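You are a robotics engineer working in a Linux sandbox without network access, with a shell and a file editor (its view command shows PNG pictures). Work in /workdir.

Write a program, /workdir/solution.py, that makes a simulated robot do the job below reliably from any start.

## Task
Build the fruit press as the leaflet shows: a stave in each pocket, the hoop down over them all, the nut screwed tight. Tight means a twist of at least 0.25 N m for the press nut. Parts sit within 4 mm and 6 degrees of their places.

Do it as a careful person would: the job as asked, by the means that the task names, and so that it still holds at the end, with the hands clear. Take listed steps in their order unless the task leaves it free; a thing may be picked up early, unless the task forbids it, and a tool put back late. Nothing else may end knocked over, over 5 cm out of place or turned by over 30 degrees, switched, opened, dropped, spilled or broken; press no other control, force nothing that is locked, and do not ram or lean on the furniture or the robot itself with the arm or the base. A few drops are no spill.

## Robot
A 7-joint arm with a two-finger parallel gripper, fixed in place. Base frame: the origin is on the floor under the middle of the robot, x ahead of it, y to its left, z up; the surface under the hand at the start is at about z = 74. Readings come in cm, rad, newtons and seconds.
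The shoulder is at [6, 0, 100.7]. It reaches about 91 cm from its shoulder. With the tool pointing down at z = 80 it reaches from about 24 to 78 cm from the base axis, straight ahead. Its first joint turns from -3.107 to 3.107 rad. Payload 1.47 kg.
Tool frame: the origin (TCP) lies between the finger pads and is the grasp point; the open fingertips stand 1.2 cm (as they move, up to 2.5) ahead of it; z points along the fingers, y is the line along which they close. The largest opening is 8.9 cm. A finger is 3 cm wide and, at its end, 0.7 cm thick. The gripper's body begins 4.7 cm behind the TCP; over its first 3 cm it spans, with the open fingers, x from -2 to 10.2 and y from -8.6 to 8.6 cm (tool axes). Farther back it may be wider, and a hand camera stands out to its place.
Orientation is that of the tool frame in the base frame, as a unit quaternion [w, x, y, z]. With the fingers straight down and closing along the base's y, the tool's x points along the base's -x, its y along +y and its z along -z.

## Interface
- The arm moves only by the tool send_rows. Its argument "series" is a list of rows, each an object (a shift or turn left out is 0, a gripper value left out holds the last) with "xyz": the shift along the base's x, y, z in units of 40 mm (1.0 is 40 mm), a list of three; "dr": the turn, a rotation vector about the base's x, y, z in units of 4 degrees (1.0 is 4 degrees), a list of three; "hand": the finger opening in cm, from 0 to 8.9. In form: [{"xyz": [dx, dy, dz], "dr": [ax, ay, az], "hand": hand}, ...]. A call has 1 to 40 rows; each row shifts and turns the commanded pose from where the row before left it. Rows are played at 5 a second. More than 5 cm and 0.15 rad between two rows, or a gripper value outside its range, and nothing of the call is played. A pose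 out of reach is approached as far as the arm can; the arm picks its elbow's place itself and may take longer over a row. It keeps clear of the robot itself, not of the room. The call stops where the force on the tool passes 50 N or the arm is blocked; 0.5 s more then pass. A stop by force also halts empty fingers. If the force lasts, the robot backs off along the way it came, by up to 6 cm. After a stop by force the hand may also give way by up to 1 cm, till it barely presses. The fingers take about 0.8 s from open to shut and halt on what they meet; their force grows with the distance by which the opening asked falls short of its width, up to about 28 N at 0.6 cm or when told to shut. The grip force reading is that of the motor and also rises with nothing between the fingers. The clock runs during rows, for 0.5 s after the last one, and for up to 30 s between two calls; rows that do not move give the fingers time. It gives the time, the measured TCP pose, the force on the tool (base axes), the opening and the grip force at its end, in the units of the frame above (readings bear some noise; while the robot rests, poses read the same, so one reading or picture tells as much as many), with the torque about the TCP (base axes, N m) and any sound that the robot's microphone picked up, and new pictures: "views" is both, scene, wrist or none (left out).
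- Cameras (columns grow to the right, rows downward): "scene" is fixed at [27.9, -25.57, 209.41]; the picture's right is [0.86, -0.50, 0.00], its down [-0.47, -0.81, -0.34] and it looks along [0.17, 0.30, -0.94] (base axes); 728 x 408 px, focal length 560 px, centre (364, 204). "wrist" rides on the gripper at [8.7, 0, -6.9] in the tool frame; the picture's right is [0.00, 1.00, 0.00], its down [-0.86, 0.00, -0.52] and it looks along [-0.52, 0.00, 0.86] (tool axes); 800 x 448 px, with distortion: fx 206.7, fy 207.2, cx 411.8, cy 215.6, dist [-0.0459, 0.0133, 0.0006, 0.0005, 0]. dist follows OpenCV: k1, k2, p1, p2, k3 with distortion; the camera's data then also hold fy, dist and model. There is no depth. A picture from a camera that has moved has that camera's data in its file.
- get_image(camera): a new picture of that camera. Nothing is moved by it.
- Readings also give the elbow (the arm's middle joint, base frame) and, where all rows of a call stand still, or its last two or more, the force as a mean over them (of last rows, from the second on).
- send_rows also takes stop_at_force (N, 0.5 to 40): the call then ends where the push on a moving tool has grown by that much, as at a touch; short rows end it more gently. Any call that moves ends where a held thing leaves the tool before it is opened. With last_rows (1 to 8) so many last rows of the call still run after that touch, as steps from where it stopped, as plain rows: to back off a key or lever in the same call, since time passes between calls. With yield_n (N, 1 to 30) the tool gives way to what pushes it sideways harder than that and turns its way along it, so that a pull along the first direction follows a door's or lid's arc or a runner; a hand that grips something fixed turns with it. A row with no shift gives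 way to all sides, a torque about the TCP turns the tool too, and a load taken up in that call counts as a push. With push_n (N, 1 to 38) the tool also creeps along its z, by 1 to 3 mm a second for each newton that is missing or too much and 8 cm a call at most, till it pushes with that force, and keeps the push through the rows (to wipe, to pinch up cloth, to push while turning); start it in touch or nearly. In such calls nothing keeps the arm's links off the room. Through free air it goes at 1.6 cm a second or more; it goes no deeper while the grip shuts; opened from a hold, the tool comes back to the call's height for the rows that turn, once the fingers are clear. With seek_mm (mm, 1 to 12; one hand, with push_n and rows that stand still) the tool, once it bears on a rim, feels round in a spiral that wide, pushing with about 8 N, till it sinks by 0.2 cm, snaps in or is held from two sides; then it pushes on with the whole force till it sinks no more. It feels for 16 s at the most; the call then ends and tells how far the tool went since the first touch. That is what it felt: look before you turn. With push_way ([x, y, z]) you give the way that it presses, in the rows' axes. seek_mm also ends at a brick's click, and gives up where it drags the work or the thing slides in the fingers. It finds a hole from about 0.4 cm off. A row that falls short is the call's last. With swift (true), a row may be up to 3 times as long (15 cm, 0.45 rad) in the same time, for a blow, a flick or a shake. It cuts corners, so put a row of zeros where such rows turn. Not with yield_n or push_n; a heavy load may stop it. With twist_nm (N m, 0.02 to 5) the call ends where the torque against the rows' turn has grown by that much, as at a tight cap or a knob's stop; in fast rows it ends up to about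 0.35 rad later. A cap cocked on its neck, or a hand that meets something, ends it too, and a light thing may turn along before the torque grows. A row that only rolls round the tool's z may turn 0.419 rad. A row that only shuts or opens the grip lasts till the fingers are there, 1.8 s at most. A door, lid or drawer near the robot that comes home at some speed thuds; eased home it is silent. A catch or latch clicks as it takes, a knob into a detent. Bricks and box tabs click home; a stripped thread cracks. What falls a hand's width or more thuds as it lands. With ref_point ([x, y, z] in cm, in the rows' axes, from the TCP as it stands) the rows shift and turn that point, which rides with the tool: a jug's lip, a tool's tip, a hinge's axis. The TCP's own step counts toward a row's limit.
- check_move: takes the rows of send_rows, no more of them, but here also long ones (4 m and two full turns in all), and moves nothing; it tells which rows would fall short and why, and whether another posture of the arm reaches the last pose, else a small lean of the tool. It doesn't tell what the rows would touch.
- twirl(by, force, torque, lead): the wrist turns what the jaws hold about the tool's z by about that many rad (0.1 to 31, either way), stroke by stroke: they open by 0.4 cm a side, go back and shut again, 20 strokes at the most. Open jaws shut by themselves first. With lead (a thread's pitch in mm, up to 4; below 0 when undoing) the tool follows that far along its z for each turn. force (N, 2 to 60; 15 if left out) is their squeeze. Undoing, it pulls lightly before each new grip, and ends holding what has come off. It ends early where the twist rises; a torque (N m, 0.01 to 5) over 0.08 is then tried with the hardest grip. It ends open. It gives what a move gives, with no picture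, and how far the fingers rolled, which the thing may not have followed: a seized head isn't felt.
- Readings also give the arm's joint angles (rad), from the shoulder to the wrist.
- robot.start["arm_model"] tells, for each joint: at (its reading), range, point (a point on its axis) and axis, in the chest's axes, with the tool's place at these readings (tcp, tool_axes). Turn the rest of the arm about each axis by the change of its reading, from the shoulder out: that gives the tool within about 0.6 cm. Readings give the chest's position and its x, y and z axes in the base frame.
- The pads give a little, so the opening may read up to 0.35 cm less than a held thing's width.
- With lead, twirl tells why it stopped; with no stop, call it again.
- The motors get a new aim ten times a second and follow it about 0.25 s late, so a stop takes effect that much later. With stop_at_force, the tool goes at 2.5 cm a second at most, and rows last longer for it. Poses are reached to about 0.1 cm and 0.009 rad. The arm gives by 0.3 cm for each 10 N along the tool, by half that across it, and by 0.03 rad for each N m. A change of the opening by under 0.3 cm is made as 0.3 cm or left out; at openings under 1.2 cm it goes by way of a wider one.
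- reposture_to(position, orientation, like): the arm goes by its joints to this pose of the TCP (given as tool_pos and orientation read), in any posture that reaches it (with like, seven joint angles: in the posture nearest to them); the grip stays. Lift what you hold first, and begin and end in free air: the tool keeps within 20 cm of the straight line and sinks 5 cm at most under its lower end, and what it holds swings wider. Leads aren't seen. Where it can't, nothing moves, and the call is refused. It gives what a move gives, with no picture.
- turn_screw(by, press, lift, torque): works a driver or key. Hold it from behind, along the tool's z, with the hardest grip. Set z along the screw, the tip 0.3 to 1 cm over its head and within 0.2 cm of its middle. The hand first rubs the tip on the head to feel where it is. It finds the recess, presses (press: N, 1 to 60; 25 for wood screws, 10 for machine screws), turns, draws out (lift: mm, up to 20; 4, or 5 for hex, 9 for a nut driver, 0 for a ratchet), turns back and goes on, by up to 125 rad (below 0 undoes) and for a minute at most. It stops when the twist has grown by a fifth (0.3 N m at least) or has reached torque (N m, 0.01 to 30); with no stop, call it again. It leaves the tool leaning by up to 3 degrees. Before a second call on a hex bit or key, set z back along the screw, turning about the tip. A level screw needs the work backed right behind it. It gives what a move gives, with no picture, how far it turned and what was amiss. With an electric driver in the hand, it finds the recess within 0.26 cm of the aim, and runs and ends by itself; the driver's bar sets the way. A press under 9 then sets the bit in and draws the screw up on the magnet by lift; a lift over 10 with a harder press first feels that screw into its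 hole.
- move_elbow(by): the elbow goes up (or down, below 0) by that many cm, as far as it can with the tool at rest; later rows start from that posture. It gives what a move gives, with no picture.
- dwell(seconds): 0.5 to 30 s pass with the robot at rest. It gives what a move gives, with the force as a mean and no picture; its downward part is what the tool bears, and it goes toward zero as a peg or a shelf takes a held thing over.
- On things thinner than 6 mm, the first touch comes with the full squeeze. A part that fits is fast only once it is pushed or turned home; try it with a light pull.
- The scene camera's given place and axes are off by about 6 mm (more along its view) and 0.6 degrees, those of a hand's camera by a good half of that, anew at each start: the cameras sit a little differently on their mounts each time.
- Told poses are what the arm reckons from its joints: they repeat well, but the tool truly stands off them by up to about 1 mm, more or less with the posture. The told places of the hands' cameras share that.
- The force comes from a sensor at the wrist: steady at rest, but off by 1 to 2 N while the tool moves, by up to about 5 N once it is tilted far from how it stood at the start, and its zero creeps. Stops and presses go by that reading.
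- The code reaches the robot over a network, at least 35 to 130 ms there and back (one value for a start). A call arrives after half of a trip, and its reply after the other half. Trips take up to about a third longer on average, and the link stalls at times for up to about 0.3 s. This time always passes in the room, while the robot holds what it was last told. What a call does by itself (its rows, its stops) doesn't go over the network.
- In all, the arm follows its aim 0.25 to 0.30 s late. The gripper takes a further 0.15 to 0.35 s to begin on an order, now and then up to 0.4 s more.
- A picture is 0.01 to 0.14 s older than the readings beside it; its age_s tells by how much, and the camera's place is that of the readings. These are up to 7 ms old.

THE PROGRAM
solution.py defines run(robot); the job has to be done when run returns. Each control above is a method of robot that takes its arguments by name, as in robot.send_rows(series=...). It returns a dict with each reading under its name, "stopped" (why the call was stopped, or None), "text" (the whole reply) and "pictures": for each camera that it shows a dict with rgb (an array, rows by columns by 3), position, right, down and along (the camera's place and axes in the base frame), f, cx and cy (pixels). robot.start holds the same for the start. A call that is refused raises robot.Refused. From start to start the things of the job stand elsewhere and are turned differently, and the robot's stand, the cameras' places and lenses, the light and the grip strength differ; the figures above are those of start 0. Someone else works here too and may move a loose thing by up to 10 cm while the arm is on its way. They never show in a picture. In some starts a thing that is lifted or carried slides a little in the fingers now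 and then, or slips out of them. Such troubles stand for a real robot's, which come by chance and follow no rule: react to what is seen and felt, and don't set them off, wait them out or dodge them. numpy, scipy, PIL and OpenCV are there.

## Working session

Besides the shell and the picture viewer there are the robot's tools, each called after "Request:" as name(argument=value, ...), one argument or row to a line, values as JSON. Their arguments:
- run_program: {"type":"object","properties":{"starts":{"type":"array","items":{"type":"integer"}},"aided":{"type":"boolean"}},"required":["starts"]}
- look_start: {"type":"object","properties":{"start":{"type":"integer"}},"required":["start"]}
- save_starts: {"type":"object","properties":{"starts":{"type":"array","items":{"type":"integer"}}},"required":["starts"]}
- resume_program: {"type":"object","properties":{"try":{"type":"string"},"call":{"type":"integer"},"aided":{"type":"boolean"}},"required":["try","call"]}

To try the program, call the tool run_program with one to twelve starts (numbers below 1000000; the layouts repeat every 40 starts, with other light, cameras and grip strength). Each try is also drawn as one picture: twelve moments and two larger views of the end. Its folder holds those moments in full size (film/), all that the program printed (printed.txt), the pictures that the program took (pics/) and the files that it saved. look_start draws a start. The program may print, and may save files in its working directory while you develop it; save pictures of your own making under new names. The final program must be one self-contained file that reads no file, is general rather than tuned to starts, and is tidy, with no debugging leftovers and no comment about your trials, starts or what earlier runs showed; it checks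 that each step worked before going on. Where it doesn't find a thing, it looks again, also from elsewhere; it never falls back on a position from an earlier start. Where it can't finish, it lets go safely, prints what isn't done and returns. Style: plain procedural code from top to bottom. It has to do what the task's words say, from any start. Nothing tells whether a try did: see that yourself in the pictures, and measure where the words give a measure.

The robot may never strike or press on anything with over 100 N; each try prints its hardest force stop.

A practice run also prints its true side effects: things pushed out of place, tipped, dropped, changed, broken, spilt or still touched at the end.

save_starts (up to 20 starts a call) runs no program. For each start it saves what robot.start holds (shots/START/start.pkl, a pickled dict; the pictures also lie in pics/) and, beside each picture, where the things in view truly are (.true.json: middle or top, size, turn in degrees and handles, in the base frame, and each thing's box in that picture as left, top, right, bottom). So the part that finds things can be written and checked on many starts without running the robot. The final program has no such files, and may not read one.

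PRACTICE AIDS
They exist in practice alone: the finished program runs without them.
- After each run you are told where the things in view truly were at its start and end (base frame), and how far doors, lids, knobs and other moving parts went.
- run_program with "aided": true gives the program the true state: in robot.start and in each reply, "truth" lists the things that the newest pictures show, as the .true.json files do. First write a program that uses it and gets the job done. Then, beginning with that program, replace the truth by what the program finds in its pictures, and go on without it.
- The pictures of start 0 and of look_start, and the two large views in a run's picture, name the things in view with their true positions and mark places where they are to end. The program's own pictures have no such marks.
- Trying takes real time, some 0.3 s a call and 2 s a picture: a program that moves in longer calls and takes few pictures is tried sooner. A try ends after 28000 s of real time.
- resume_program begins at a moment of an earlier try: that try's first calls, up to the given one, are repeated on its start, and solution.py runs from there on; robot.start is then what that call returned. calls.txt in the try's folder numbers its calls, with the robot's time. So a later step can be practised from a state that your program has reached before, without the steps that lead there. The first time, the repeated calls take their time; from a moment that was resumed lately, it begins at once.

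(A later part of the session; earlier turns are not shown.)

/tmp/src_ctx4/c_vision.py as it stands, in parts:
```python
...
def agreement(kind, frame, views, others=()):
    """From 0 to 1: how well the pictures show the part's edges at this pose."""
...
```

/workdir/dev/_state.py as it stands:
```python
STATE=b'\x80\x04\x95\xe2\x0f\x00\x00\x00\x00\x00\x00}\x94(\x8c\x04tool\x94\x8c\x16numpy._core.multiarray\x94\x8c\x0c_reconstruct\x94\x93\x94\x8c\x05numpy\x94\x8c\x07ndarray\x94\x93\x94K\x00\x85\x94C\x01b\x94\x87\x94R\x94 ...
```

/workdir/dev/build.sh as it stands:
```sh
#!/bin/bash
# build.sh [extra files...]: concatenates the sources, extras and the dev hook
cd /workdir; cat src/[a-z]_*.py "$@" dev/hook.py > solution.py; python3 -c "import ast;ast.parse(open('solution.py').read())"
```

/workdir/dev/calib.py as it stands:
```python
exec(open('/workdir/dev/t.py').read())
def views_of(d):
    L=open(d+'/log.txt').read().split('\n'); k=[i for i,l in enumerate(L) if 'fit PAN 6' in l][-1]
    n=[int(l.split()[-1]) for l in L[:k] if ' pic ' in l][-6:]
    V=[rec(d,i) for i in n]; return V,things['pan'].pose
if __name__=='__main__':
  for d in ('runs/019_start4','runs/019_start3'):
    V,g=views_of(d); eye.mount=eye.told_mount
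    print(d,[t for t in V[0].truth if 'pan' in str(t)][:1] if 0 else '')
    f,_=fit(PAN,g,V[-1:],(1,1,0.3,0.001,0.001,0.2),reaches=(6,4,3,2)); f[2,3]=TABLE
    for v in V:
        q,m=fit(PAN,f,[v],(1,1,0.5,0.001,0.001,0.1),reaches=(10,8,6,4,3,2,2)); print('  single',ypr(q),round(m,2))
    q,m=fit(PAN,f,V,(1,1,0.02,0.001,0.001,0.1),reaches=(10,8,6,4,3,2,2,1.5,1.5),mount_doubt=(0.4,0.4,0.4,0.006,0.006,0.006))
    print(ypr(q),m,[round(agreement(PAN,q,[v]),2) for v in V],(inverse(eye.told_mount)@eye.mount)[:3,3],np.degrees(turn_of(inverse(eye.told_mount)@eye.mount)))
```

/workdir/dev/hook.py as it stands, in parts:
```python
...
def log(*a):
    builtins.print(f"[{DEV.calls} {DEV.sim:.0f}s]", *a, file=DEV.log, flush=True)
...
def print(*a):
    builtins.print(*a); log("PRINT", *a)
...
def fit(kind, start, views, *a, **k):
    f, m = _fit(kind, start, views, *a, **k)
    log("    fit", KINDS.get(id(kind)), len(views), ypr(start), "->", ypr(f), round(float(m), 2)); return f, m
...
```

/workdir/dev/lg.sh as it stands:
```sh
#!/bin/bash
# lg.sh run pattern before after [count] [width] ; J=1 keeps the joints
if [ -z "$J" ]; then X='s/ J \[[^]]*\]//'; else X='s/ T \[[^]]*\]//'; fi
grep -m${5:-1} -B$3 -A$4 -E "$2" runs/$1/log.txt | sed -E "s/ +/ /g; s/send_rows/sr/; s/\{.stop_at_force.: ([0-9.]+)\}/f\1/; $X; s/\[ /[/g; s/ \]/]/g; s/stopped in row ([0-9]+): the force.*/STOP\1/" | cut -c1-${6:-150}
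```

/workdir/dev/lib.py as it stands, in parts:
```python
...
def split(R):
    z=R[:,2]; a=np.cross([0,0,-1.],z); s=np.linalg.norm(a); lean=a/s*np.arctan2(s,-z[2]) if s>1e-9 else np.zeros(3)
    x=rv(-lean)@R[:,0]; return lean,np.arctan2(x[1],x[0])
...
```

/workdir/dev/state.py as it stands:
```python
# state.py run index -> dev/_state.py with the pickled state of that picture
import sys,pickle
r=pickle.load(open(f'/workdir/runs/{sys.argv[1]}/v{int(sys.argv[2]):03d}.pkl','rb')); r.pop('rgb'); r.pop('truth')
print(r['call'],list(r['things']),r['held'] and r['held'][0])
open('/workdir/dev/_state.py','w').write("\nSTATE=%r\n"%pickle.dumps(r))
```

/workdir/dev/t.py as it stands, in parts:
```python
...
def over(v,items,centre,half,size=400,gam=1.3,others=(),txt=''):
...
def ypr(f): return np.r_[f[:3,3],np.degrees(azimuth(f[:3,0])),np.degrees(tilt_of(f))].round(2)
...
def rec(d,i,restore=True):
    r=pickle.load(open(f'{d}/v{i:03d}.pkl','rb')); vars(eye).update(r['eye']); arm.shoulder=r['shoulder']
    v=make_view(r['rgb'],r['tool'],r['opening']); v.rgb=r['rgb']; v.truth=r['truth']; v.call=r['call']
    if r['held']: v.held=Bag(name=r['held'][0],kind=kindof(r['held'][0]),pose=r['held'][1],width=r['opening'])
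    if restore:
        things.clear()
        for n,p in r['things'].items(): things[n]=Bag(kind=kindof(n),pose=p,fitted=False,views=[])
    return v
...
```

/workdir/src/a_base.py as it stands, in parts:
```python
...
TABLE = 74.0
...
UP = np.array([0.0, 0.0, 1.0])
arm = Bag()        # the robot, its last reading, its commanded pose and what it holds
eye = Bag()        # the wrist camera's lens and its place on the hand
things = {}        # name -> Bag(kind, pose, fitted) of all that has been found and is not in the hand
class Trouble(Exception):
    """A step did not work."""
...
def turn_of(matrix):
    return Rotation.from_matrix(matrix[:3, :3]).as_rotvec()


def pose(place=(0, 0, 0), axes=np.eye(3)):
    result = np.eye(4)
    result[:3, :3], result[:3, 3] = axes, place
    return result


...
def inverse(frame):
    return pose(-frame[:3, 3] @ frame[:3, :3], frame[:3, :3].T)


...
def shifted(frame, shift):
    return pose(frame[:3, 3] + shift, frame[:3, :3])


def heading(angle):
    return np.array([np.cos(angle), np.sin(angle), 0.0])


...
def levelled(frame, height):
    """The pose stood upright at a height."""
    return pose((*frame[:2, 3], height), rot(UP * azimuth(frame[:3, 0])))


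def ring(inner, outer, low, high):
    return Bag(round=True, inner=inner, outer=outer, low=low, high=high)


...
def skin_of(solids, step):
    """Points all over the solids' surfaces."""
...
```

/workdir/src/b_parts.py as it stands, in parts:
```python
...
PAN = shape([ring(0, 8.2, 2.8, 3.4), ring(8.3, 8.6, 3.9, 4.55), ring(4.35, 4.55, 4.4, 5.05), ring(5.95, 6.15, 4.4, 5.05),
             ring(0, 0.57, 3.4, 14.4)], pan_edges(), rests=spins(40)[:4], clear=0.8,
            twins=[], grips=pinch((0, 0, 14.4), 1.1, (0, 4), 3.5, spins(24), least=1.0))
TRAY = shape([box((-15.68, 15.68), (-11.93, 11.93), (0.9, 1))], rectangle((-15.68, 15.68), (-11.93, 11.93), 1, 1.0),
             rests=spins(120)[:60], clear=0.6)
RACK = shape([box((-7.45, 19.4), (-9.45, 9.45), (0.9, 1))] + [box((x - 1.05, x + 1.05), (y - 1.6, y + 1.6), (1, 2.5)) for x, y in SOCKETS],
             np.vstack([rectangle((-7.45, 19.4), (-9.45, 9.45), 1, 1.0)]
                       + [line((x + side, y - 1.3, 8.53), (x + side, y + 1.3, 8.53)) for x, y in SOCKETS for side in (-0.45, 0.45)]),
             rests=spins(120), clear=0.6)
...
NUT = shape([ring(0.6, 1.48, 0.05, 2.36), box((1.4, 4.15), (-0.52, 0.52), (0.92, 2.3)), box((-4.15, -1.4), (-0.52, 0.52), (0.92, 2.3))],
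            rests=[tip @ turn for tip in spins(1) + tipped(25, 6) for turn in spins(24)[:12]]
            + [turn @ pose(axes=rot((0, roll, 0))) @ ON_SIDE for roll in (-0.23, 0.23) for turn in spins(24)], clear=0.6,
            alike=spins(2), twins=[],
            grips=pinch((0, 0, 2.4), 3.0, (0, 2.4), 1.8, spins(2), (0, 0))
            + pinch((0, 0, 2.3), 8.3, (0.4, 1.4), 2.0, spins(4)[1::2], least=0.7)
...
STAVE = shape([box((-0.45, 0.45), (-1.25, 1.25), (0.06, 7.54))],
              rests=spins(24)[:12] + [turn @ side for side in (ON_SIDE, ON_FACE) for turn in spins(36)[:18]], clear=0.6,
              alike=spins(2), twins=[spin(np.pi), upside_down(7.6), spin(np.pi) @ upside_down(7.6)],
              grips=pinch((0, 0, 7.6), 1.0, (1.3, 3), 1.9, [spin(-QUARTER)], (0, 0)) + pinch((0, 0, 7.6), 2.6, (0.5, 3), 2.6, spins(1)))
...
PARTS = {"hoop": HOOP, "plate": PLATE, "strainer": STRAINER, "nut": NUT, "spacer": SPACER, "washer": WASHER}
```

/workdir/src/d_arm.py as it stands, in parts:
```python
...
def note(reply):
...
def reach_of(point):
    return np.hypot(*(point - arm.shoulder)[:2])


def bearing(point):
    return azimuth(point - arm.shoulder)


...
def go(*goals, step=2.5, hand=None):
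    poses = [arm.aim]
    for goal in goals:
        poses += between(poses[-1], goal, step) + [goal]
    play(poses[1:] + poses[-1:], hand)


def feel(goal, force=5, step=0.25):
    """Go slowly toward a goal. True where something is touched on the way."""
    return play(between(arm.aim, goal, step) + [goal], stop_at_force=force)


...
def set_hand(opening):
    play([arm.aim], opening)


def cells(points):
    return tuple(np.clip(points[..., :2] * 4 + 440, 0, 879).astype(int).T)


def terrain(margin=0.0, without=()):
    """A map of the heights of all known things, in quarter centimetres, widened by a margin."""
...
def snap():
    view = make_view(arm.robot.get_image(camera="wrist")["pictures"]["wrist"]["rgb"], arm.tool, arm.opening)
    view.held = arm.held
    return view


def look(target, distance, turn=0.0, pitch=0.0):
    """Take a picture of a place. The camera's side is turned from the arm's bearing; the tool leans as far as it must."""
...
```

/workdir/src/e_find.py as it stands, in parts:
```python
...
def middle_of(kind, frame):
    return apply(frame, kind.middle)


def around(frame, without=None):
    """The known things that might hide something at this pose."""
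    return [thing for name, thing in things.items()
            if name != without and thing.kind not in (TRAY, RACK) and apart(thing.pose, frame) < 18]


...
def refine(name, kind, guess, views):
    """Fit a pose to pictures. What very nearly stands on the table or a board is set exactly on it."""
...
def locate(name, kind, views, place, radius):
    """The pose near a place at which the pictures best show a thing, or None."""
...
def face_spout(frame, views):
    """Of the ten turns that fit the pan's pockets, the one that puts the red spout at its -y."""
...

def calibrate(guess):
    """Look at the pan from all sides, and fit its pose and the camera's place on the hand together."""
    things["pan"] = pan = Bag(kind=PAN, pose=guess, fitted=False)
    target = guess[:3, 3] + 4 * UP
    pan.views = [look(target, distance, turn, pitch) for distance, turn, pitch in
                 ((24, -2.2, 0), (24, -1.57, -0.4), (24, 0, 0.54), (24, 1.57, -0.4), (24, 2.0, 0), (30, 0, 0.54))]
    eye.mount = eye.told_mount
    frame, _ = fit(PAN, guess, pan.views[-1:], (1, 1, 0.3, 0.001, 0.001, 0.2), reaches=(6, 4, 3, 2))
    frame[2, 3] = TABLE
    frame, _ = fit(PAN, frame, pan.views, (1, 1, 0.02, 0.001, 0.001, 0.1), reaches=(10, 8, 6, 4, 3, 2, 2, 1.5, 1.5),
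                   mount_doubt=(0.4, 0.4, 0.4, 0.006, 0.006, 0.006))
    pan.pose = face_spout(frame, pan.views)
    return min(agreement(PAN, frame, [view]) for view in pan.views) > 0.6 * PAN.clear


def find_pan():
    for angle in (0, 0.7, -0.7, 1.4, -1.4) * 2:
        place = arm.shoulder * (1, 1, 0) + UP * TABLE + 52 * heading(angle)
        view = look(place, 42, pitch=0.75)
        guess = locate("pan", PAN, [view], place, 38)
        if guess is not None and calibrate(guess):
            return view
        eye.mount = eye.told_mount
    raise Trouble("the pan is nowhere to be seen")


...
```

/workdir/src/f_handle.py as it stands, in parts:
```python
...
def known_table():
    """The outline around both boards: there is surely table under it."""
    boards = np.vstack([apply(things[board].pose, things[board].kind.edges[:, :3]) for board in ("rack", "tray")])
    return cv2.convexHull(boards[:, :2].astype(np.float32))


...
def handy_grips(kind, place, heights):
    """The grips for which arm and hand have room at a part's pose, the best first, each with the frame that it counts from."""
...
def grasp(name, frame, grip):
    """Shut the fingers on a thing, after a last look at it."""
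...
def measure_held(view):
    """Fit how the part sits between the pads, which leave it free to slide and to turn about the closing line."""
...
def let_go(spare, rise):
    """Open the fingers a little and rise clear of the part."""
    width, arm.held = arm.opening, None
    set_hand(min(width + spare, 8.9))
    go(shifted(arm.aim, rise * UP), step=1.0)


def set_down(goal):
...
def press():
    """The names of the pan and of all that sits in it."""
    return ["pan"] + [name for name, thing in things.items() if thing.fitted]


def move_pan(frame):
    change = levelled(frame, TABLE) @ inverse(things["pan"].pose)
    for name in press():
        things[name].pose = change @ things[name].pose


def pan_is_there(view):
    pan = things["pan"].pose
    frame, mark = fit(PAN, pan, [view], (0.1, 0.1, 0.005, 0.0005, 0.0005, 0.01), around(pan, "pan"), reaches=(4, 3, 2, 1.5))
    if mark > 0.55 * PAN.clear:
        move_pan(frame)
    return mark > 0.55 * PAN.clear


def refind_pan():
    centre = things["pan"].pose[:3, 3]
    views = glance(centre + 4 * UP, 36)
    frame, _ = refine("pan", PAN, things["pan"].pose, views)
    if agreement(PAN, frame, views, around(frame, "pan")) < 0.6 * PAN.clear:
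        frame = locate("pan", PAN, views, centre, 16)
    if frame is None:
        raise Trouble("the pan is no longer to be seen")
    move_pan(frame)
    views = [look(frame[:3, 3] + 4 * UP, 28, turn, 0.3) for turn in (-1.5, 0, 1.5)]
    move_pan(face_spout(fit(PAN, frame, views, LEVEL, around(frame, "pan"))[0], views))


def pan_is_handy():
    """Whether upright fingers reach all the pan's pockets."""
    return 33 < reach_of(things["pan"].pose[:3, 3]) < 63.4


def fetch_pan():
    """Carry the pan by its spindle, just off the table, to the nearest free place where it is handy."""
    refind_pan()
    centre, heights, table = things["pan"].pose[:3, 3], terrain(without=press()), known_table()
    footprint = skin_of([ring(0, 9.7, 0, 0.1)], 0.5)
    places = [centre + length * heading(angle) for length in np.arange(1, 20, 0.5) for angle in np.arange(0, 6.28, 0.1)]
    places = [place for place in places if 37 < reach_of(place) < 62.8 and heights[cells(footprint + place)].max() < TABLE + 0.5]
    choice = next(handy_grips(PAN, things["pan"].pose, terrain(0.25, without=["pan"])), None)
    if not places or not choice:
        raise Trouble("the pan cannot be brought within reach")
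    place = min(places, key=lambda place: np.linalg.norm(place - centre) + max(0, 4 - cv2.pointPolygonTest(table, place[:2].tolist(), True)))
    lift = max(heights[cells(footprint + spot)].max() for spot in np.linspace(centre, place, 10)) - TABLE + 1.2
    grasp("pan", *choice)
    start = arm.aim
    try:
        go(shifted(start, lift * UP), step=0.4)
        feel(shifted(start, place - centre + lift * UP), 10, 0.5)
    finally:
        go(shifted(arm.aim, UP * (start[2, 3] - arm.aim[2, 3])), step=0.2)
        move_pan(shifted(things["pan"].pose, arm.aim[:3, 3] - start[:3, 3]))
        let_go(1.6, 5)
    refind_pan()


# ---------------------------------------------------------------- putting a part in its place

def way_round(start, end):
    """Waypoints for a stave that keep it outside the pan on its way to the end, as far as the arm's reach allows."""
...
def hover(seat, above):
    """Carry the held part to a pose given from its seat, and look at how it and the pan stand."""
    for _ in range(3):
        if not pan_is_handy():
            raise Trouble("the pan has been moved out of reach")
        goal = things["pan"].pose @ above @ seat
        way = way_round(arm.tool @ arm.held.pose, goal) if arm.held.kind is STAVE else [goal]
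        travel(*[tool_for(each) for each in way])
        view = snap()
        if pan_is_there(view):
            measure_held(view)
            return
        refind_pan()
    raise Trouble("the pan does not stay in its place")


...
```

```bash
cd /workdir; python3 - <<'E'
def sub(f,a,b):
    s=open(f).read(); assert s.count(a)==1,(f,a,s.count(a)); open(f,'w').write(s.replace(a,b))
s=open('src/e_find.py').read()
a=s.index('def calibrate(guess):'); b=s.index('def find_pan():')
s=s[:a]+'''def fit_mount(guess, views):
    """Fit the pan's pose and the camera's place on the hand together, starting from several places around the told one."""
    fits = []
    for x, y in np.ndindex(5, 5):
        eye.mount = shifted(eye.told_mount, (0.45 * (x - 2), 0.45 * (y - 2), 0))
        frame, _ = fit(PAN, guess, views[-1:], (1, 1, 0.3, 0.001, 0.001, 0.2), reaches=(10, 8, 6, 4, 3, 2))
        frame, mark = fit(PAN, levelled(frame, TABLE), views, (1, 1, 0.02, 0.001, 0.001, 0.1), reaches=(8, 6, 4, 3, 3, 2, 2, 2),
                          mount_doubt=(0.4, 0.4, 0.4, 0.006, 0.006, 0.006))
        fits.append((mark, frame, eye.mount))
    _, frame, eye.mount = max(fits, key=lambda entry: entry[0])
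    return fit(PAN, levelled(frame, TABLE), views, (1, 1, 0.02, 0.001, 0.001, 0.1), reaches=(3, 2, 2, 1.5, 1.5, 1.5),
               mount_doubt=(0.4, 0.4, 0.4, 0.006, 0.006, 0.006))[0]


def calibrate(guess):
    """Look at the pan from all sides to learn its pose and the camera's place. False where the pictures disagree."""
    things["pan"] = pan = Bag(kind=PAN, pose=guess, fitted=False)
    target = guess[:3, 3] + 4 * UP
    pan.views = [look(target, distance, turn, pitch) for distance, turn, pitch in
                 ((24, -2.2, 0), (24, -1.57, -0.4), (24, 0, 0.54), (24, 1.57, -0.4), (24, 2.0, 0), (30, 0, 0.54))]
    frame = levelled(fit_mount(guess, pan.views), TABLE)
    pan.pose = face_spout(frame, pan.views)
    marks = [agreement(PAN, frame, [view]) for view in pan.views]
    return min(marks) > 0.8 * max(*marks, PAN.clear)


'''+s[b:]
open('src/e_find.py','w').write(s)
E
cat > /tmp/a.py <<'E'
exec(open('/workdir/dev/calib.py').read().split("if __name__")[0])
for d in sorted(glob.glob('runs/019_*'))+sorted(glob.glob('runs/015_*'))+['runs/017_start21','runs/014_start33']:
    V,g=views_of(d); t=time.time()
    q=fit_mount(g,V); tr=[t for t in V[2].truth if 'pan' in t['name']][0]
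    sp=np.array(tr['middle'][:2])-0.8*heading(np.radians(tr['turn_deg']-90))[:2] if 'turn_deg' in tr else tr
    print(d[5:],ypr(q)[[0,1,3]],sp,np.round([agreement(PAN,q,[v]) for v in V],2),(eye.mount-eye.told_mount)[:3,3].round(2),np.degrees(turn_of(inverse(eye.told_mount)@eye.mount)).round(2),round(time.time()-t,1))
E
python3 /tmp/a.py 2>&1 | cut -c1-260
```

```text
019_start27 [64.9  34.   -1.23] {'name': 'press pan', 'centre': [64.1, 34.3, 81.3], 'size': [17.4, 19.0, 14.6], 'yaw': -109.0, 'tilt': 0, 'foot_top_z': [74.0, 88.5]} [0.91 0.87 0.95 0.88 0.91 0.92] [ 0.12 -0.28 -0.06] [-0.54  0.07  0.41] 3.5
019_start3 [ 40.26 -20.54  14.21] {'name': 'press pan', 'centre': [40.9, -21.1, 81.3], 'size': [17.4, 19.0, 14.6], 'yaw': 50.0, 'tilt': 0, 'foot_top_z': [74.0, 88.5]} [0.91 0.87 0.93 0.87 0.9  0.93] [-0.11 -0.09 -0.02] [-0.77  0.46 -0.19] 3.5
019_start30 [ 40.44 -31.1    2.55] {'name': 'press pan', 'centre': [40.0, -31.7, 81.3], 'size': [17.4, 19.0, 14.6], 'yaw': -33.0, 'tilt': 0, 'foot_top_z': [74.0, 88.5]} [0.9  0.89 0.95 0.88 0.91 0.93] [-0.21 -0.31  0.57] [0.1  0.37 0.26] 3.6
019_start4 [48.27 23.31 10.23] {'name': 'press pan', 'centre': [48.6, 24.1, 81.3], 'size': [17.4, 19.0, 14.6], 'yaw': 154.0, 'tilt': 0, 'foot_top_z': [74.0, 88.5]} [0.88 0.82 0.91 0.81 0.84 0.89] [ 0.63 -0.17  0.31] [-0.17  0.12  0.2 ] 3.6
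019_start6 [57.95 18.94 -5.37] {'name': 'press pan', 'centre': [58.4, 18.3, 81.3], 'size': [17.4, 19.0, 14.6], 'yaw': 31.0, 'tilt': 0, 'foot_top_z': [74.0, 88.5]} [0.91 0.87 0.95 0.88 0.91 0.93] [-0.39  0.2  -0.1 ] [-0.14 -0.    0.26] 3.6
019_start8 [68.32 22.12 -0.25] {'name': 'press pan', 'centre': [68.9, 21.5, 81.3], 'size': [17.4, 19.0, 14.6], 'yaw': 36.0, 'tilt': 0, 'foot_top_z': [74.0, 88.5]} [0.89 0.86 0.94 0.86 0.89 0.92] [-0.13 -0.04 -0.07] [-0.01  0.17 -0.36] 3.6
015_start14 [ 48.72 -25.81   5.27] {'name': 'press pan', 'centre': [49.5, -26.0, 81.3], 'size': [17.4, 19.0, 14.6], 'yaw': 78.0, 'tilt': 0, 'foot_top_z': [74.0, 88.5]} [0.91 0.87 0.94 0.87 0.9  0.92] [-0.23  0.08  0.41] [-0.28 -0.29  0.26] 4.0
015_start2 [48.61 13.31 -4.68] {'name': 'press pan', 'centre': [49.1, 12.7, 81.3], 'size': [17.4, 19.0, 14.6], 'yaw': 31.0, 'tilt': 0, 'foot_top_z': [74.0, 88.5]} [0.9  0.86 0.95 0.86 0.9  0.93] [-0.09 -0.02 -0.15] [-0.19  0.3  -0.02] 3.8
015_start9 [55.18 29.77 11.15] {'name': 'press pan', 'centre': [54.6, 30.3, 81.3], 'size': [17.4, 19.0, 14.6], 'yaw': -133.0, 'tilt': 0, 'foot_top_z': [74.0, 88.5]} [0.9  0.85 0.93 0.85 0.89 0.91] [-0.1  -0.29 -0.45] [-0.35 -0.12  0.35] 3.5
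017_start21 [ 40.02 -19.43   2.2 ] {'name': 'press pan', 'centre': [40.5, -18.8, 81.3], 'size': [17.4, 19.0, 14.6], 'yaw': 146.0, 'tilt': 0, 'foot_top_z': [74.0, 88.5]} [0.9  0.85 0.9  0.84 0.88 0.91] [-0.35 -0.1   0.08] [-0.14  0.03 -0.08] 3.7
Traceback (most recent call last):
  File "/tmp/a.py", line 3, in <module>
    V,g=views_of(d); t=time.time()
        ~~~~~~~~^^^
  File "<string>", line 5, in views_of
  File "<string>", line 47, in rec
FileNotFoundError: [Errno 2] No such file or directory: 'runs/014_start33/v001.pkl'
```

```bash
cd /workdir; cat dev/run_nut.py | head -20; cat > dev/resume.py <<'E'

def restore(robot):
    import pickle
    r = pickle.loads(STATE); start = robot.start
    arm.robot, arm.held, arm.readings, arm.failed_grips, arm.shoulder = robot, None, 1, [], r['shoulder']
    vars(eye).update(r['eye'])
    KN = {'pan': PAN, 'rack': RACK, 'tray': TRAY, **PARTS}
    for n, p in r['things'].items():
        things[n] = Bag(kind=KN.get(n, STAVE), pose=p, fitted=False, views=[])
    for n, t in things.items():
        t.fitted = n != 'pan' and np.hypot(*(t.pose - things['pan'].pose)[:2, 3]) < 5.5
    arm.aim = np.eye(4); note(robot.send_rows(series=[{}])); arm.aim = arm.tool
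    if r['held']: arm.held = Bag(name=r['held'][0], kind=KN.get(r['held'][0], STAVE), pose=r['held'][1], width=arm.opening)
E
python3 dev/state.py 019_start27 16; cat > dev/run_drag.py <<'E'

def run(robot):
    restore(robot)
    out = heading(bearing(things["pan"].pose[:3, 3]))
    for lift, d in ((0.28, -4), (0.0, -3), (0.15, 5), (0.28, 6), (0.28, -10)):
        choice = next(handy_grips(PAN, things["pan"].pose, terrain(0.25, without=["pan"])), None)
        log("TEST", lift, d, np.degrees(choice[1].pitch))
        grasp("pan", *choice); start = arm.aim
        go(shifted(start, lift * UP))
        for k in (0.3, 0.6, 1.0):
            feel(shifted(start, k * d * out + lift * UP), 30, 0.4); log("TOOL", ypr(arm.tool))
        snap()
        go(shifted(arm.aim, -lift * UP))
        move_pan(shifted(things["pan"].pose, arm.aim[:3, 3] - start[:3, 3]))
        let_go(1.6, 5)
        log("SEEN", pan_is_there(snap()))
E
dev/build.sh dev/_state.py dev/resume.py dev/run_drag.py
```

```text
def run(robot):
    r=pickle.loads(STATE); start=robot.start
    arm.robot, arm.held, arm.readings = robot, None, 0
    arm.shoulder=r['shoulder']; vars(eye).update(r['eye']); note(start); arm.aim=arm.tool; arm.failed_grips=[]
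    KN={'pan':PAN,'rack':RACK,'tray':TRAY,**PARTS}
    for n,p in r['things'].items(): things[n]=Bag(kind=STAVE if n.startswith('stave') else KN[n],pose=p,fitted=True,views=[])
    for count in range(14):
        ok=regrip()
        if stroke(): break
    for k in range(40):
        play([turned(-0.035)] * 3)
        log("ROLL",round(np.degrees(lean_and_roll(arm.tool)[1]),1),arm.torque)
        if k%8==7: snap()
        if arm.torque[2]>1.6 or lean_and_roll(arm.tool)[1]<-2.7: break
    snap()
    let_go(1.3,5)
39 ['pan', 'rack', 'stave 0', 'stave 1', 'stave 2', 'stave 3', 'stave 4', 'stave 5', 'stave 6', 'stave 7', 'stave 8', 'stave 9', 'tray', 'hoop', 'plate', 'strainer', 'nut', 'spacer', 'washer'] None
```

Request:
resume_program(
  try="019_start27",
  call=39,
  aided=true,
)

```text
start 27: the program ran to its end; ended at 230 s after 49 calls; force stops 0; side effects: none; picture: runs/020_start27/film.png
truly, at the start (base frame, cm): press pan middle [64.1, 34.3, 81.3], turned -109.0 degrees; stave middle [31.6, 50.0, 78.8], turned 37.0 degrees; stave middle [35.2, 52.7, 78.8], turned 37.0 degrees; stave middle [38.8, 55.4, 78.8], turned 37.0 degrees; stave middle [35.4, 44.9, 78.8], turned 37.0 degrees; stave middle [39.0, 47.5, 78.8], turned 37.0 degrees; stave middle [42.6, 50.2, 78.8], turned 37.0 degrees; stave middle [39.3, 39.7, 78.8], turned 37.0 degrees; stave middle [42.9, 42.4, 78.8], turned 37.0 degrees; stave middle [46.5, 45.1, 78.8], turned 37.0 degrees; stave middle [46.3, 52.9, 78.8], turned 37.0 degrees; basket hoop middle [85.7, 16.2, 75.9], turned -46.0 degrees; strainer disc middle [70.8, 13.7, 75.7], turned -40.0 degrees; pressing plate middle [78.8, 3.8, 77.1], turned 55.0 degrees; spacer block middle [65.0, 5.6, 76.6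], turned -46.0 degrees; thrust washer middle [69.8, 0.7, 75.4], turned -46.0 degrees
truly, at the end (base frame, cm): press pan middle [59.8, 33.3, 81.3], turned -123.0 degrees; stave middle [31.6, 50.0, 78.8], turned 37.0 degrees; stave middle [35.2, 52.7, 78.8], turned 37.0 degrees; stave middle [38.8, 55.4, 78.8], turned 37.0 degrees; stave middle [35.4, 44.9, 78.8], turned 37.0 degrees; stave middle [39.0, 47.5, 78.8], turned 37.0 degrees; stave middle [42.6, 50.2, 78.8], turned 37.0 degrees; stave middle [39.3, 39.7, 78.8], turned 37.0 degrees; stave middle [42.9, 42.4, 78.8], turned 37.0 degrees; stave middle [46.5, 45.1, 78.8], turned 37.0 degrees; stave middle [46.3, 52.9, 78.8], turned 37.0 degrees; basket hoop middle [85.7, 16.2, 75.9], turned -46.0 degrees; strainer disc middle [70.8, 13.7, 75.7], turned -40.0 degrees; pressing plate middle [78.8, 3.8, 77.1], turned 55.0 degrees; spacer block middle [65.0, 5.6, 76.6], turned -46.0 degrees; thrust washer middle [69.8, 0.7, 75.4], turned -46.0 degrees
     ~^^^^^^^^^
  File "solution.py", line 991, in let_go
    go(shifted(arm.aim, rise * UP), step=1.0)
    ~~^^^^^^^^^^^^^^^^^^^^^^^^^^^^^^^^^^^^^^^
  File "solution.py", line 547, in go
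    play(poses[1:] + poses[-1:], hand)
    ~~~~^^^^^^^^^^^^^^^^^^^^^^^^^^^^^^
  File "solution.py", line 539, in play
    raise Trouble(arm.stopped or "the arm fell short")
<run_path>.Trouble: the arm fell short

sim 229.7 calls 49 pics 8 real 100
```

```bash
cd /workdir; grep -E "TEST|TOOL|SEEN|fit|'stop_at_force': 30" runs/020_start27/log.txt | sed -E 's/ +/ /g; s/ J \[[^]]*\]//; s/send_rows//; s/\{.*\}//' | cut -c1-130 | grep -v TOOL; grep TOOL runs/020_start27/log.txt | awk '{printf "%s ", $NF}'; tail -14 runs/020_start27/log.txt | head -5 | cut -c1-200
```

```text
[1 162s] TEST 0.28 -4 7.499999999999999
[4 165s] fit PAN 1 [ 64.93 33.99 74. -109.21 0. ] -> [ 64.96 34.02 73.99 -109.21 0.03] 0.9
[10 175s]  5  [64.33, 33.58, 87.55] F [6.6, 3.6, -9.2] T [0.11, -0.17, -0.03] w 1.12 
[11 176s]  4  [63.31, 33.02, 87.55] F [7.0, 3.4, -9.4] T [0.14, -0.1, 0.0] w 1.12 
[12 178s]  5  [61.9, 32.31, 87.61] F [7.7, 4.5, -9.4] T [0.17, -0.15, 0.0] w 1.12 
[17 183s] fit PAN 1 [ 61.49 32.02 74. -109.21 0. ] -> [ 61.58 32.09 74. -109.19 0. ] 0.77
[17 183s] SEEN True
[17 183s] TEST 0.0 -3 0.0
[20 187s] fit PAN 1 [ 61.58 32.09 74. -109.19 0. ] -> [ 61.84 32.25 74. -109.28 0.01] 0.92
[27 198s]  4  [61.38, 31.96, 87.45] F [10.1, 5.5, -0.2] T [0.21, -0.18, -0.02] w 1.12 
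[28 200s]  4  [60.58, 31.51, 87.41] F [9.5, 5.9, 0.0] T [0.13, -0.22, -0.03] w 1.12 
[29 201s]  5  [59.55, 30.99, 87.4] F [10.2, 7.2, -0.1] T [0.13, -0.2, 0.01] w 1.12 
[34 207s] fit PAN 1 [ 59.24 30.75 74. -109.28 0. ] -> [ 59.27 30.8 74. -109.19 0.01] 0.61
[34 207s] SEEN True
[34 207s] TEST 0.15 5 0.0
[37 210s] fit PAN 1 [ 59.27 30.8 74. -109.19 0. ] -> [ 59.48 30.94 73.99 -109.23 0.02] 0.75
[43 220s]  5  [60.3, 31.67, 87.81] F [-12.2, -5.1, 6.3] T [-0.42, 0.22, -0.01] w 1.12 
[44 222s]  5  [61.4, 32.99, 87.9] F [-12.9, 1.0, 5.7] T [-0.26, 0.16, -0.05] w 1.16 
[45 224s]  6  [63.09, 34.15, 88.13] F [-12.2, 2.8, 7.8] T [-0.09, 0.34, -0.01] w 1.16 
] ] 171.99] 179.31] 179.31] 179.31] 178.87] 179.33] ] [47 225s] STEP let_go 
[48 228s]   send_rows 1  [63.06, 34.14, 88.09] F [0.2, 0.0, 0.2] T [0.0, 0.02, 0.0] w 2.72 J [ 0.5  0.8  0.1  1.2 -0.1  1.2  0.1] 
[49 230s]   send_rows 8  [63.8, 33.41, 92.45] F [0.0, 0.2, 0.1] T [-0.03, -0.01, 0.0] w 2.72 J [ 0.5  0.8  0.1  1.1 -0.1  1.3  0.1] 
[49 230s] PRINT      ~^^^^^^^^^
  File "solution.py", line 991, in let_go
```

```bash
cd /workdir; grep -E "^\[(3[89]|4[0-9]) " runs/020_start27/log.txt | grep send_rows | sed -E 's/ +/ /g; s/send_rows//; s/\{.*\}//' | cut -c1-150; tail -8 runs/020_start27/calls.txt | cut -c1-200
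```

```text
[38 211s]  4 [59.37, 30.91, 90.42] F [0.0, -0.1, 0.1] T [0.02, 0.0, 0.0] w 2.68 J [ 0.4 0.6 0.1 1.5 -0.1 1.1 0.1] 
[39 214s]  12  [59.42, 30.93, 87.37] F [0.1, 0.0, 0.0] T [0.0, 0.01, 0.01] w 2.68 J [ 0.4 0.6 0.1 1.5 -0.1 1.1 0.1] 
[40 216s]  3 [59.42, 30.93, 87.39] F [0.0, 0.0, 0.1] T [0.0, 0.0, 0.0] w 2.68 J [ 0.4 0.6 0.1 1.5 -0.1 1.1 0.1] 
[41 217s]  1 [59.42, 30.92, 87.42] F [0.0, -0.5, 0.7] T [0.02, -0.07, -0.03] w 1.12 J [ 0.4 0.6 0.1 1.5 -0.1 1. 0.1] 
[42 218s]  3 [59.42, 30.92, 87.42] F [0.4, 0.2, -2.0] T [0.07, -0.07, 0.0] w 1.12 J [ 0.4 0.6 0.1 1.5 -0.1 1. 0.1] 
[43 220s]  5  [60.3, 31.67, 87.81] F [-12.2, -5.1, 6.3] T [-0.42, 0.22, -0.01] w 1.12 J [ 0.4 0.6 0.1 1.4 -0.1 1.1 0.1] 
[44 222s]  5  [61.4, 32.99, 87.9] F [-12.9, 1.0, 5.7] T [-0.26, 0.16, -0.05] w 1.16 J [ 0.4 0.7 0.1 1.3 -0.1 1.2 0.1] 
[45 224s]  6  [63.09, 34.15, 88.13] F [-12.2, 2.8, 7.8] T [-0.09, 0.34, -0.01] w 1.16 J [ 0.5 0.8 0.1 1.1 -0.1 1.2 0.1] 
[47 225s]  3 [63.26, 34.22, 88.17] F [-11.6, 3.6, 9.2] T [-0.1, 0.25, 0.02] w 1.16 J [ 0.5 0.8 0.1 1.1 -0.1 1.2 0.1] 
[48 228s]  1 [63.06, 34.14, 88.09] F [0.2, 0.0, 0.2] T [0.0, 0.02, 0.0] w 2.72 J [ 0.5 0.8 0.1 1.2 -0.1 1.2 0.1] 
[49 230s]  8 [63.8, 33.41, 92.45] F [0.0, 0.2, 0.1] T [-0.03, -0.01, 0.0] w 2.72 J [ 0.5 0.8 0.1 1.1 -0.1 1.3 0.1] 
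81 218.4 s send_rows
82 220.1 s send_rows
83 221.7 s send_rows
84 223.6 s send_rows
85 223.7 s get_image
86 225.0 s send_rows
87 227.5 s send_rows
88 229.7 s send_rows
```

```bash
cd /workdir; python3 - <<'E'
def sub(f,a,b):
    s=open(f).read(); assert s.count(a)==1,(f,a,s.count(a)); open(f,'w').write(s.replace(a,b))
F='src/f_handle.py'
s=open(F).read()
a=s.index('def fetch_pan():'); b=s.index('# ---------------------------------------------------------------- putting a part in its place')
s=s[:a]+'''def fetch_pan():
    """Slide the pan by its spindle to the nearest free place where it is handy. It is too heavy to lift, so it is only eased."""
    refind_pan()
    centre, heights, table = things["pan"].pose[:3, 3], terrain(without=press()), known_table()
    footprint = skin_of([ring(0, 9.7, 0, 0.1)], 0.7)

    def effort(place):
        crowding = np.mean(heights[cells(footprint + np.linspace(centre, place, 8)[:, None])] > TABLE + 0.5)
        return np.linalg.norm(place - centre) + 500 * crowding + max(0, 4 - cv2.pointPolygonTest(table, place[:2].tolist(), True))

    reach = np.clip(reach_of(centre), 36, 62.3)
    place = min((arm.shoulder * (1, 1, 0) + UP * TABLE + reach * heading(bearing(centre) + angle) for angle in np.linspace(-0.2, 0.2, 41)), key=effort)
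    choice = next(handy_grips(PAN, things["pan"].pose, terrain(0.25, without=["pan"])), None)
    if not choice:
        raise Trouble("the pan cannot be brought within reach")
    grasp("pan", *choice)
    start = arm.tool
    try:
        go(shifted(arm.aim, 0.35 * UP))
        feel(shifted(arm.aim, place - centre), 25, 0.4)
    finally:
        move_pan(shifted(things["pan"].pose, (arm.tool - start)[:3, 3]))
        let_go(2.4, 5)
    refind_pan()


'''+s[b:]
open(F,'w').write(s)
sub(F,'''    set_hand(min(width + spare, 8.9))
    go(shifted(arm.aim, rise * UP), step=1.0)
''','''    set_hand(min(width + spare, 8.9))
    with suppress(Trouble):
        go(shifted(arm.aim, rise * UP), step=1.0)
''')
sub(F,'''def pan_is_there(view):
    pan = things["pan"].pose
    frame, mark = fit(PAN, pan, [view], (0.1, 0.1, 0.005, 0.0005, 0.0005, 0.01), around(pan, "pan"), reaches=(4, 3, 2, 1.5))
    if mark > 0.55 * PAN.clear:
        move_pan(frame)
    return mark > 0.55 * PAN.clear
''','''def pan_is_there(view, least=0.6):
    """Whether a picture shows the pan about where it was, with at least this share of its usual clearness."""
    pan = things["pan"].pose
    frame, mark = fit(PAN, pan, [view], (0.1, 0.1, 0.005, 0.0005, 0.0005, 0.01), around(pan, "pan"), reaches=(5, 4, 3, 2, 1.5))
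    if mark > least * PAN.clear:
        move_pan(frame)
    return mark > least * PAN.clear
''')
sub(F,'''    for _ in range(3):
        if not pan_is_handy():''','''    for least in (0.82, 0.7, 0.6):
        if not pan_is_handy():''')
sub(F,'''        if pan_is_there(view):
            measure_held(view)''','''        if pan_is_there(view, least):
            measure_held(view)''')
sub(F,'''    frame, _ = refine("pan", PAN, things["pan"].pose, views)
    if agreement(PAN, frame, views, around(frame, "pan")) < 0.6 * PAN.clear:
        frame = locate("pan", PAN, views, centre, 16)
''','''    frame, mark = refine("pan", PAN, things["pan"].pose, views)
    if mark < 0.85 * PAN.clear:
        frame = locate("pan", PAN, views, centre, 16)
''')
E
J=0 dev/lg.sh 019_start30 "STEP install nut" 0 400 | grep -E "PLAN|PRINT|heard|STEP (set_down|find|let_go)|slipp|left" | cut -c1-170
```

```text
[397 824s] PLAN nut [33.59 -70.76 75. 94.92 0.] w 3.0 pitch 15 goal [41.09 -61.15 74.96 120. 0.] False
[409 842s] STEP set_down 
[412 849s] STEP let_go 
[420 863s] PLAN nut [41.13 -61.12 75. 120.15 0.] w 3.0 pitch 0 goal [40.43 -31.08 87. -136.14 0.] True
[429 880s] sr 25 [40.6, -38.42, 90.25] F [0.5, 0.9, 0.2] w 0.0 J [-1.7 0.4 1. 2. -0.4 1. -0.9] stopped in row 18: the held thing left the tool; the co
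[429 880s] PRINT nut: it slipped out of the fingers
[431 884s] STEP find nut
[444 914s] PLAN nut [40.19 -43.73 75.45 -137.56 89.31] w 2.4 pitch 7 goal [45.54 -56.18 76.48 -137.56 89.31] False
[454 933s] STEP set_down 
[457 939s] STEP let_go 
[465 953s] PLAN nut [45.51 -56.23 76.56 -138.2 87.27] w 8.3 pitch -22 goal [54.49 -35.35 73.95 -30. 0.] False
[468 958s] PRINT nut: it is no longer where it was
[477 976s] PLAN nut [45.49 -56.25 76.64 -138.73 89.2] w 8.3 pitch -22 goal [54.49 -35.35 73.95 -30. 0.] False
[480 981s] PRINT nut: it is no longer where it was
[490 1000s] PLAN nut [45.46 -56.26 76.78 -138.91 90.15] w 8.3 pitch -22 goal [54.49 -35.35 73.95 -30. 0.] False
[493 1006s] PRINT nut: it is no longer where it was
[499 1015s] PLAN nut [45.46 -56.26 76.9 -139.18 90.37] w 8.3 pitch -60 goal [38.13 -60.94 75.47 90.74 20.05] False
[505 1025s] PRINT nut: the fingers met something on the way to it
[512 1035s] PLAN nut [45.6 -56.23 76.77 -137.07 90.12] w 8.3 pitch -38 goal [49.83 -55.22 74.95 -30. 0.] False
[521 1051s] PRINT nut: the fingers missed it
[530 1065s] STEP find nut
[545 1100s] PLAN nut [47.74 -55.91 76.46 -43.83 90.39] w 2.4 pitch 22 goal [49.33 -56.8 76.53 -103.83 90.39] False
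[553 1113s] STEP set_down 
[556 1121s] STEP let_go 
[564 1134s] PLAN nut [49.32 -56.68 76.45 -103.79 91.99] w 8.3 pitch -22 goal [58.13 -38. 73.95 -30. 0.] False
[572 1150s] STEP set_down 
[576 1162s] STEP let_go 
[583 1176s] PLAN nut [58.11 -38.07 74. -28.99 0.] w 3.0 pitch 0 goal [40.43 -31.08 87. 43.86 0.] True
```

```bash
cd /workdir; awk '/STEP install nut/{f=1} f' runs/019_start30/log.txt | awk -F'[][ ]' '$2>=440 && $2<=575' | grep -E "pic|fit NUT|PLAN" | sed -E 's/ +/ /g; s/\[[0-9. -]*\] ->//' | awk '/fit NUT/{last=$0; next} {if(last)print last; last=""; print}' | grep -v PLAN | sed -E 's/^\[[0-9]+ [0-9]+s\] //' | tr '\n' ' ' | cut -c1-1800; cat > /tmp/a.py <<'E'
exec(open('/workdir/dev/t.py').read())
d='runs/019_start30'; ims=[]
for i in map(int,sys.argv[1:]):
    v=rec(d,i); p=things['nut'].pose
    ims.append(over(v,[(NUT,p)],middle_of(NUT,p),6,size=360,txt=str(i)))
    print(i,[(t['centre'],t['yaw'],t['tilt'],t['size']) for t in v.truth if 'nut' in t['name']],middle_of(NUT,p).round(2))
cv2.imwrite('dev/v.png',np.vstack([np.hstack(ims[:3]),np.hstack(ims[3:])]))
E
```

```text
pic 73 pic 74 fit NUT 2  [ 40.19 -43.73 75.45 -137.56 89.31] 0.69 pic 75 fit NUT 3  [ 40.18 -43.76 75.49 -138.15 89.14] 0.7 pic 76 pic 77 fit NUT 2  [ 45.51 -56.23 76.56 -138.2 87.27] 0.39 pic 78 fit NUT 3  [ 45.47 -56.27 76.61 -138.34 87.67] 0.37 pic 79 pic 80 fit NUT 2  [ 45.49 -56.25 76.64 -138.73 89.2 ] 0.43 pic 81 fit NUT 3  [ 45.5 -56.23 76.75 -138.84 90.39] 0.36 pic 82 pic 83 fit NUT 2  [ 45.46 -56.26 76.78 -138.91 90.15] 0.42 pic 84 fit NUT 3  [ 45.47 -56.25 76.75 -138.93 90.65] 0.37 pic 85 pic 86 fit NUT 2  [ 45.46 -56.26 76.9 -139.18 90.37] 0.44 pic 87 fit NUT 3  [ 45.47 -56.25 76.93 -139.2 90.21] 0.45 pic 88 pic 89 fit NUT 2  [ 45.6 -56.23 76.77 -137.07 90.12] 0.44 pic 90 fit NUT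 3  [ 45.64 -56.2 76.77 -136.81 89.08] 0.39 pic 91 pic 92 fit NUT 2  [ 45.68 -56.05 76.9 -135.13 86.4 ] 0.06 pic 93 pic 94 fit NUT 2  [ 45.87 -40.15 76.19 -147.54 83.89] 0.23 pic 95 pic 96 fit NUT 2  [ 47.74 -55.91 76.46 -43.83 90.39] 0.72 pic 97 fit NUT 3  [ 47.76 -55.9 76.51 -43.73 91.34] 0.72 pic 98 pic 99 fit NUT 2  [ 49.32 -56.68 76.45 -103.79 91.99] 0.79 pic 100 
```

```bash
cd /workdir; python3 /tmp/a.py 75 76 77 78 88 89
```

```text
75 [] [ 39.37 -42.84  75.46]
76 [] [ 44.72 -55.29  76.5 ]
77 [] [ 44.72 -55.29  76.5 ]
78 [] [ 44.69 -55.34  76.62]
88 [] [ 44.68 -55.34  76.93]
89 [] [ 44.68 -55.34  76.93]
```

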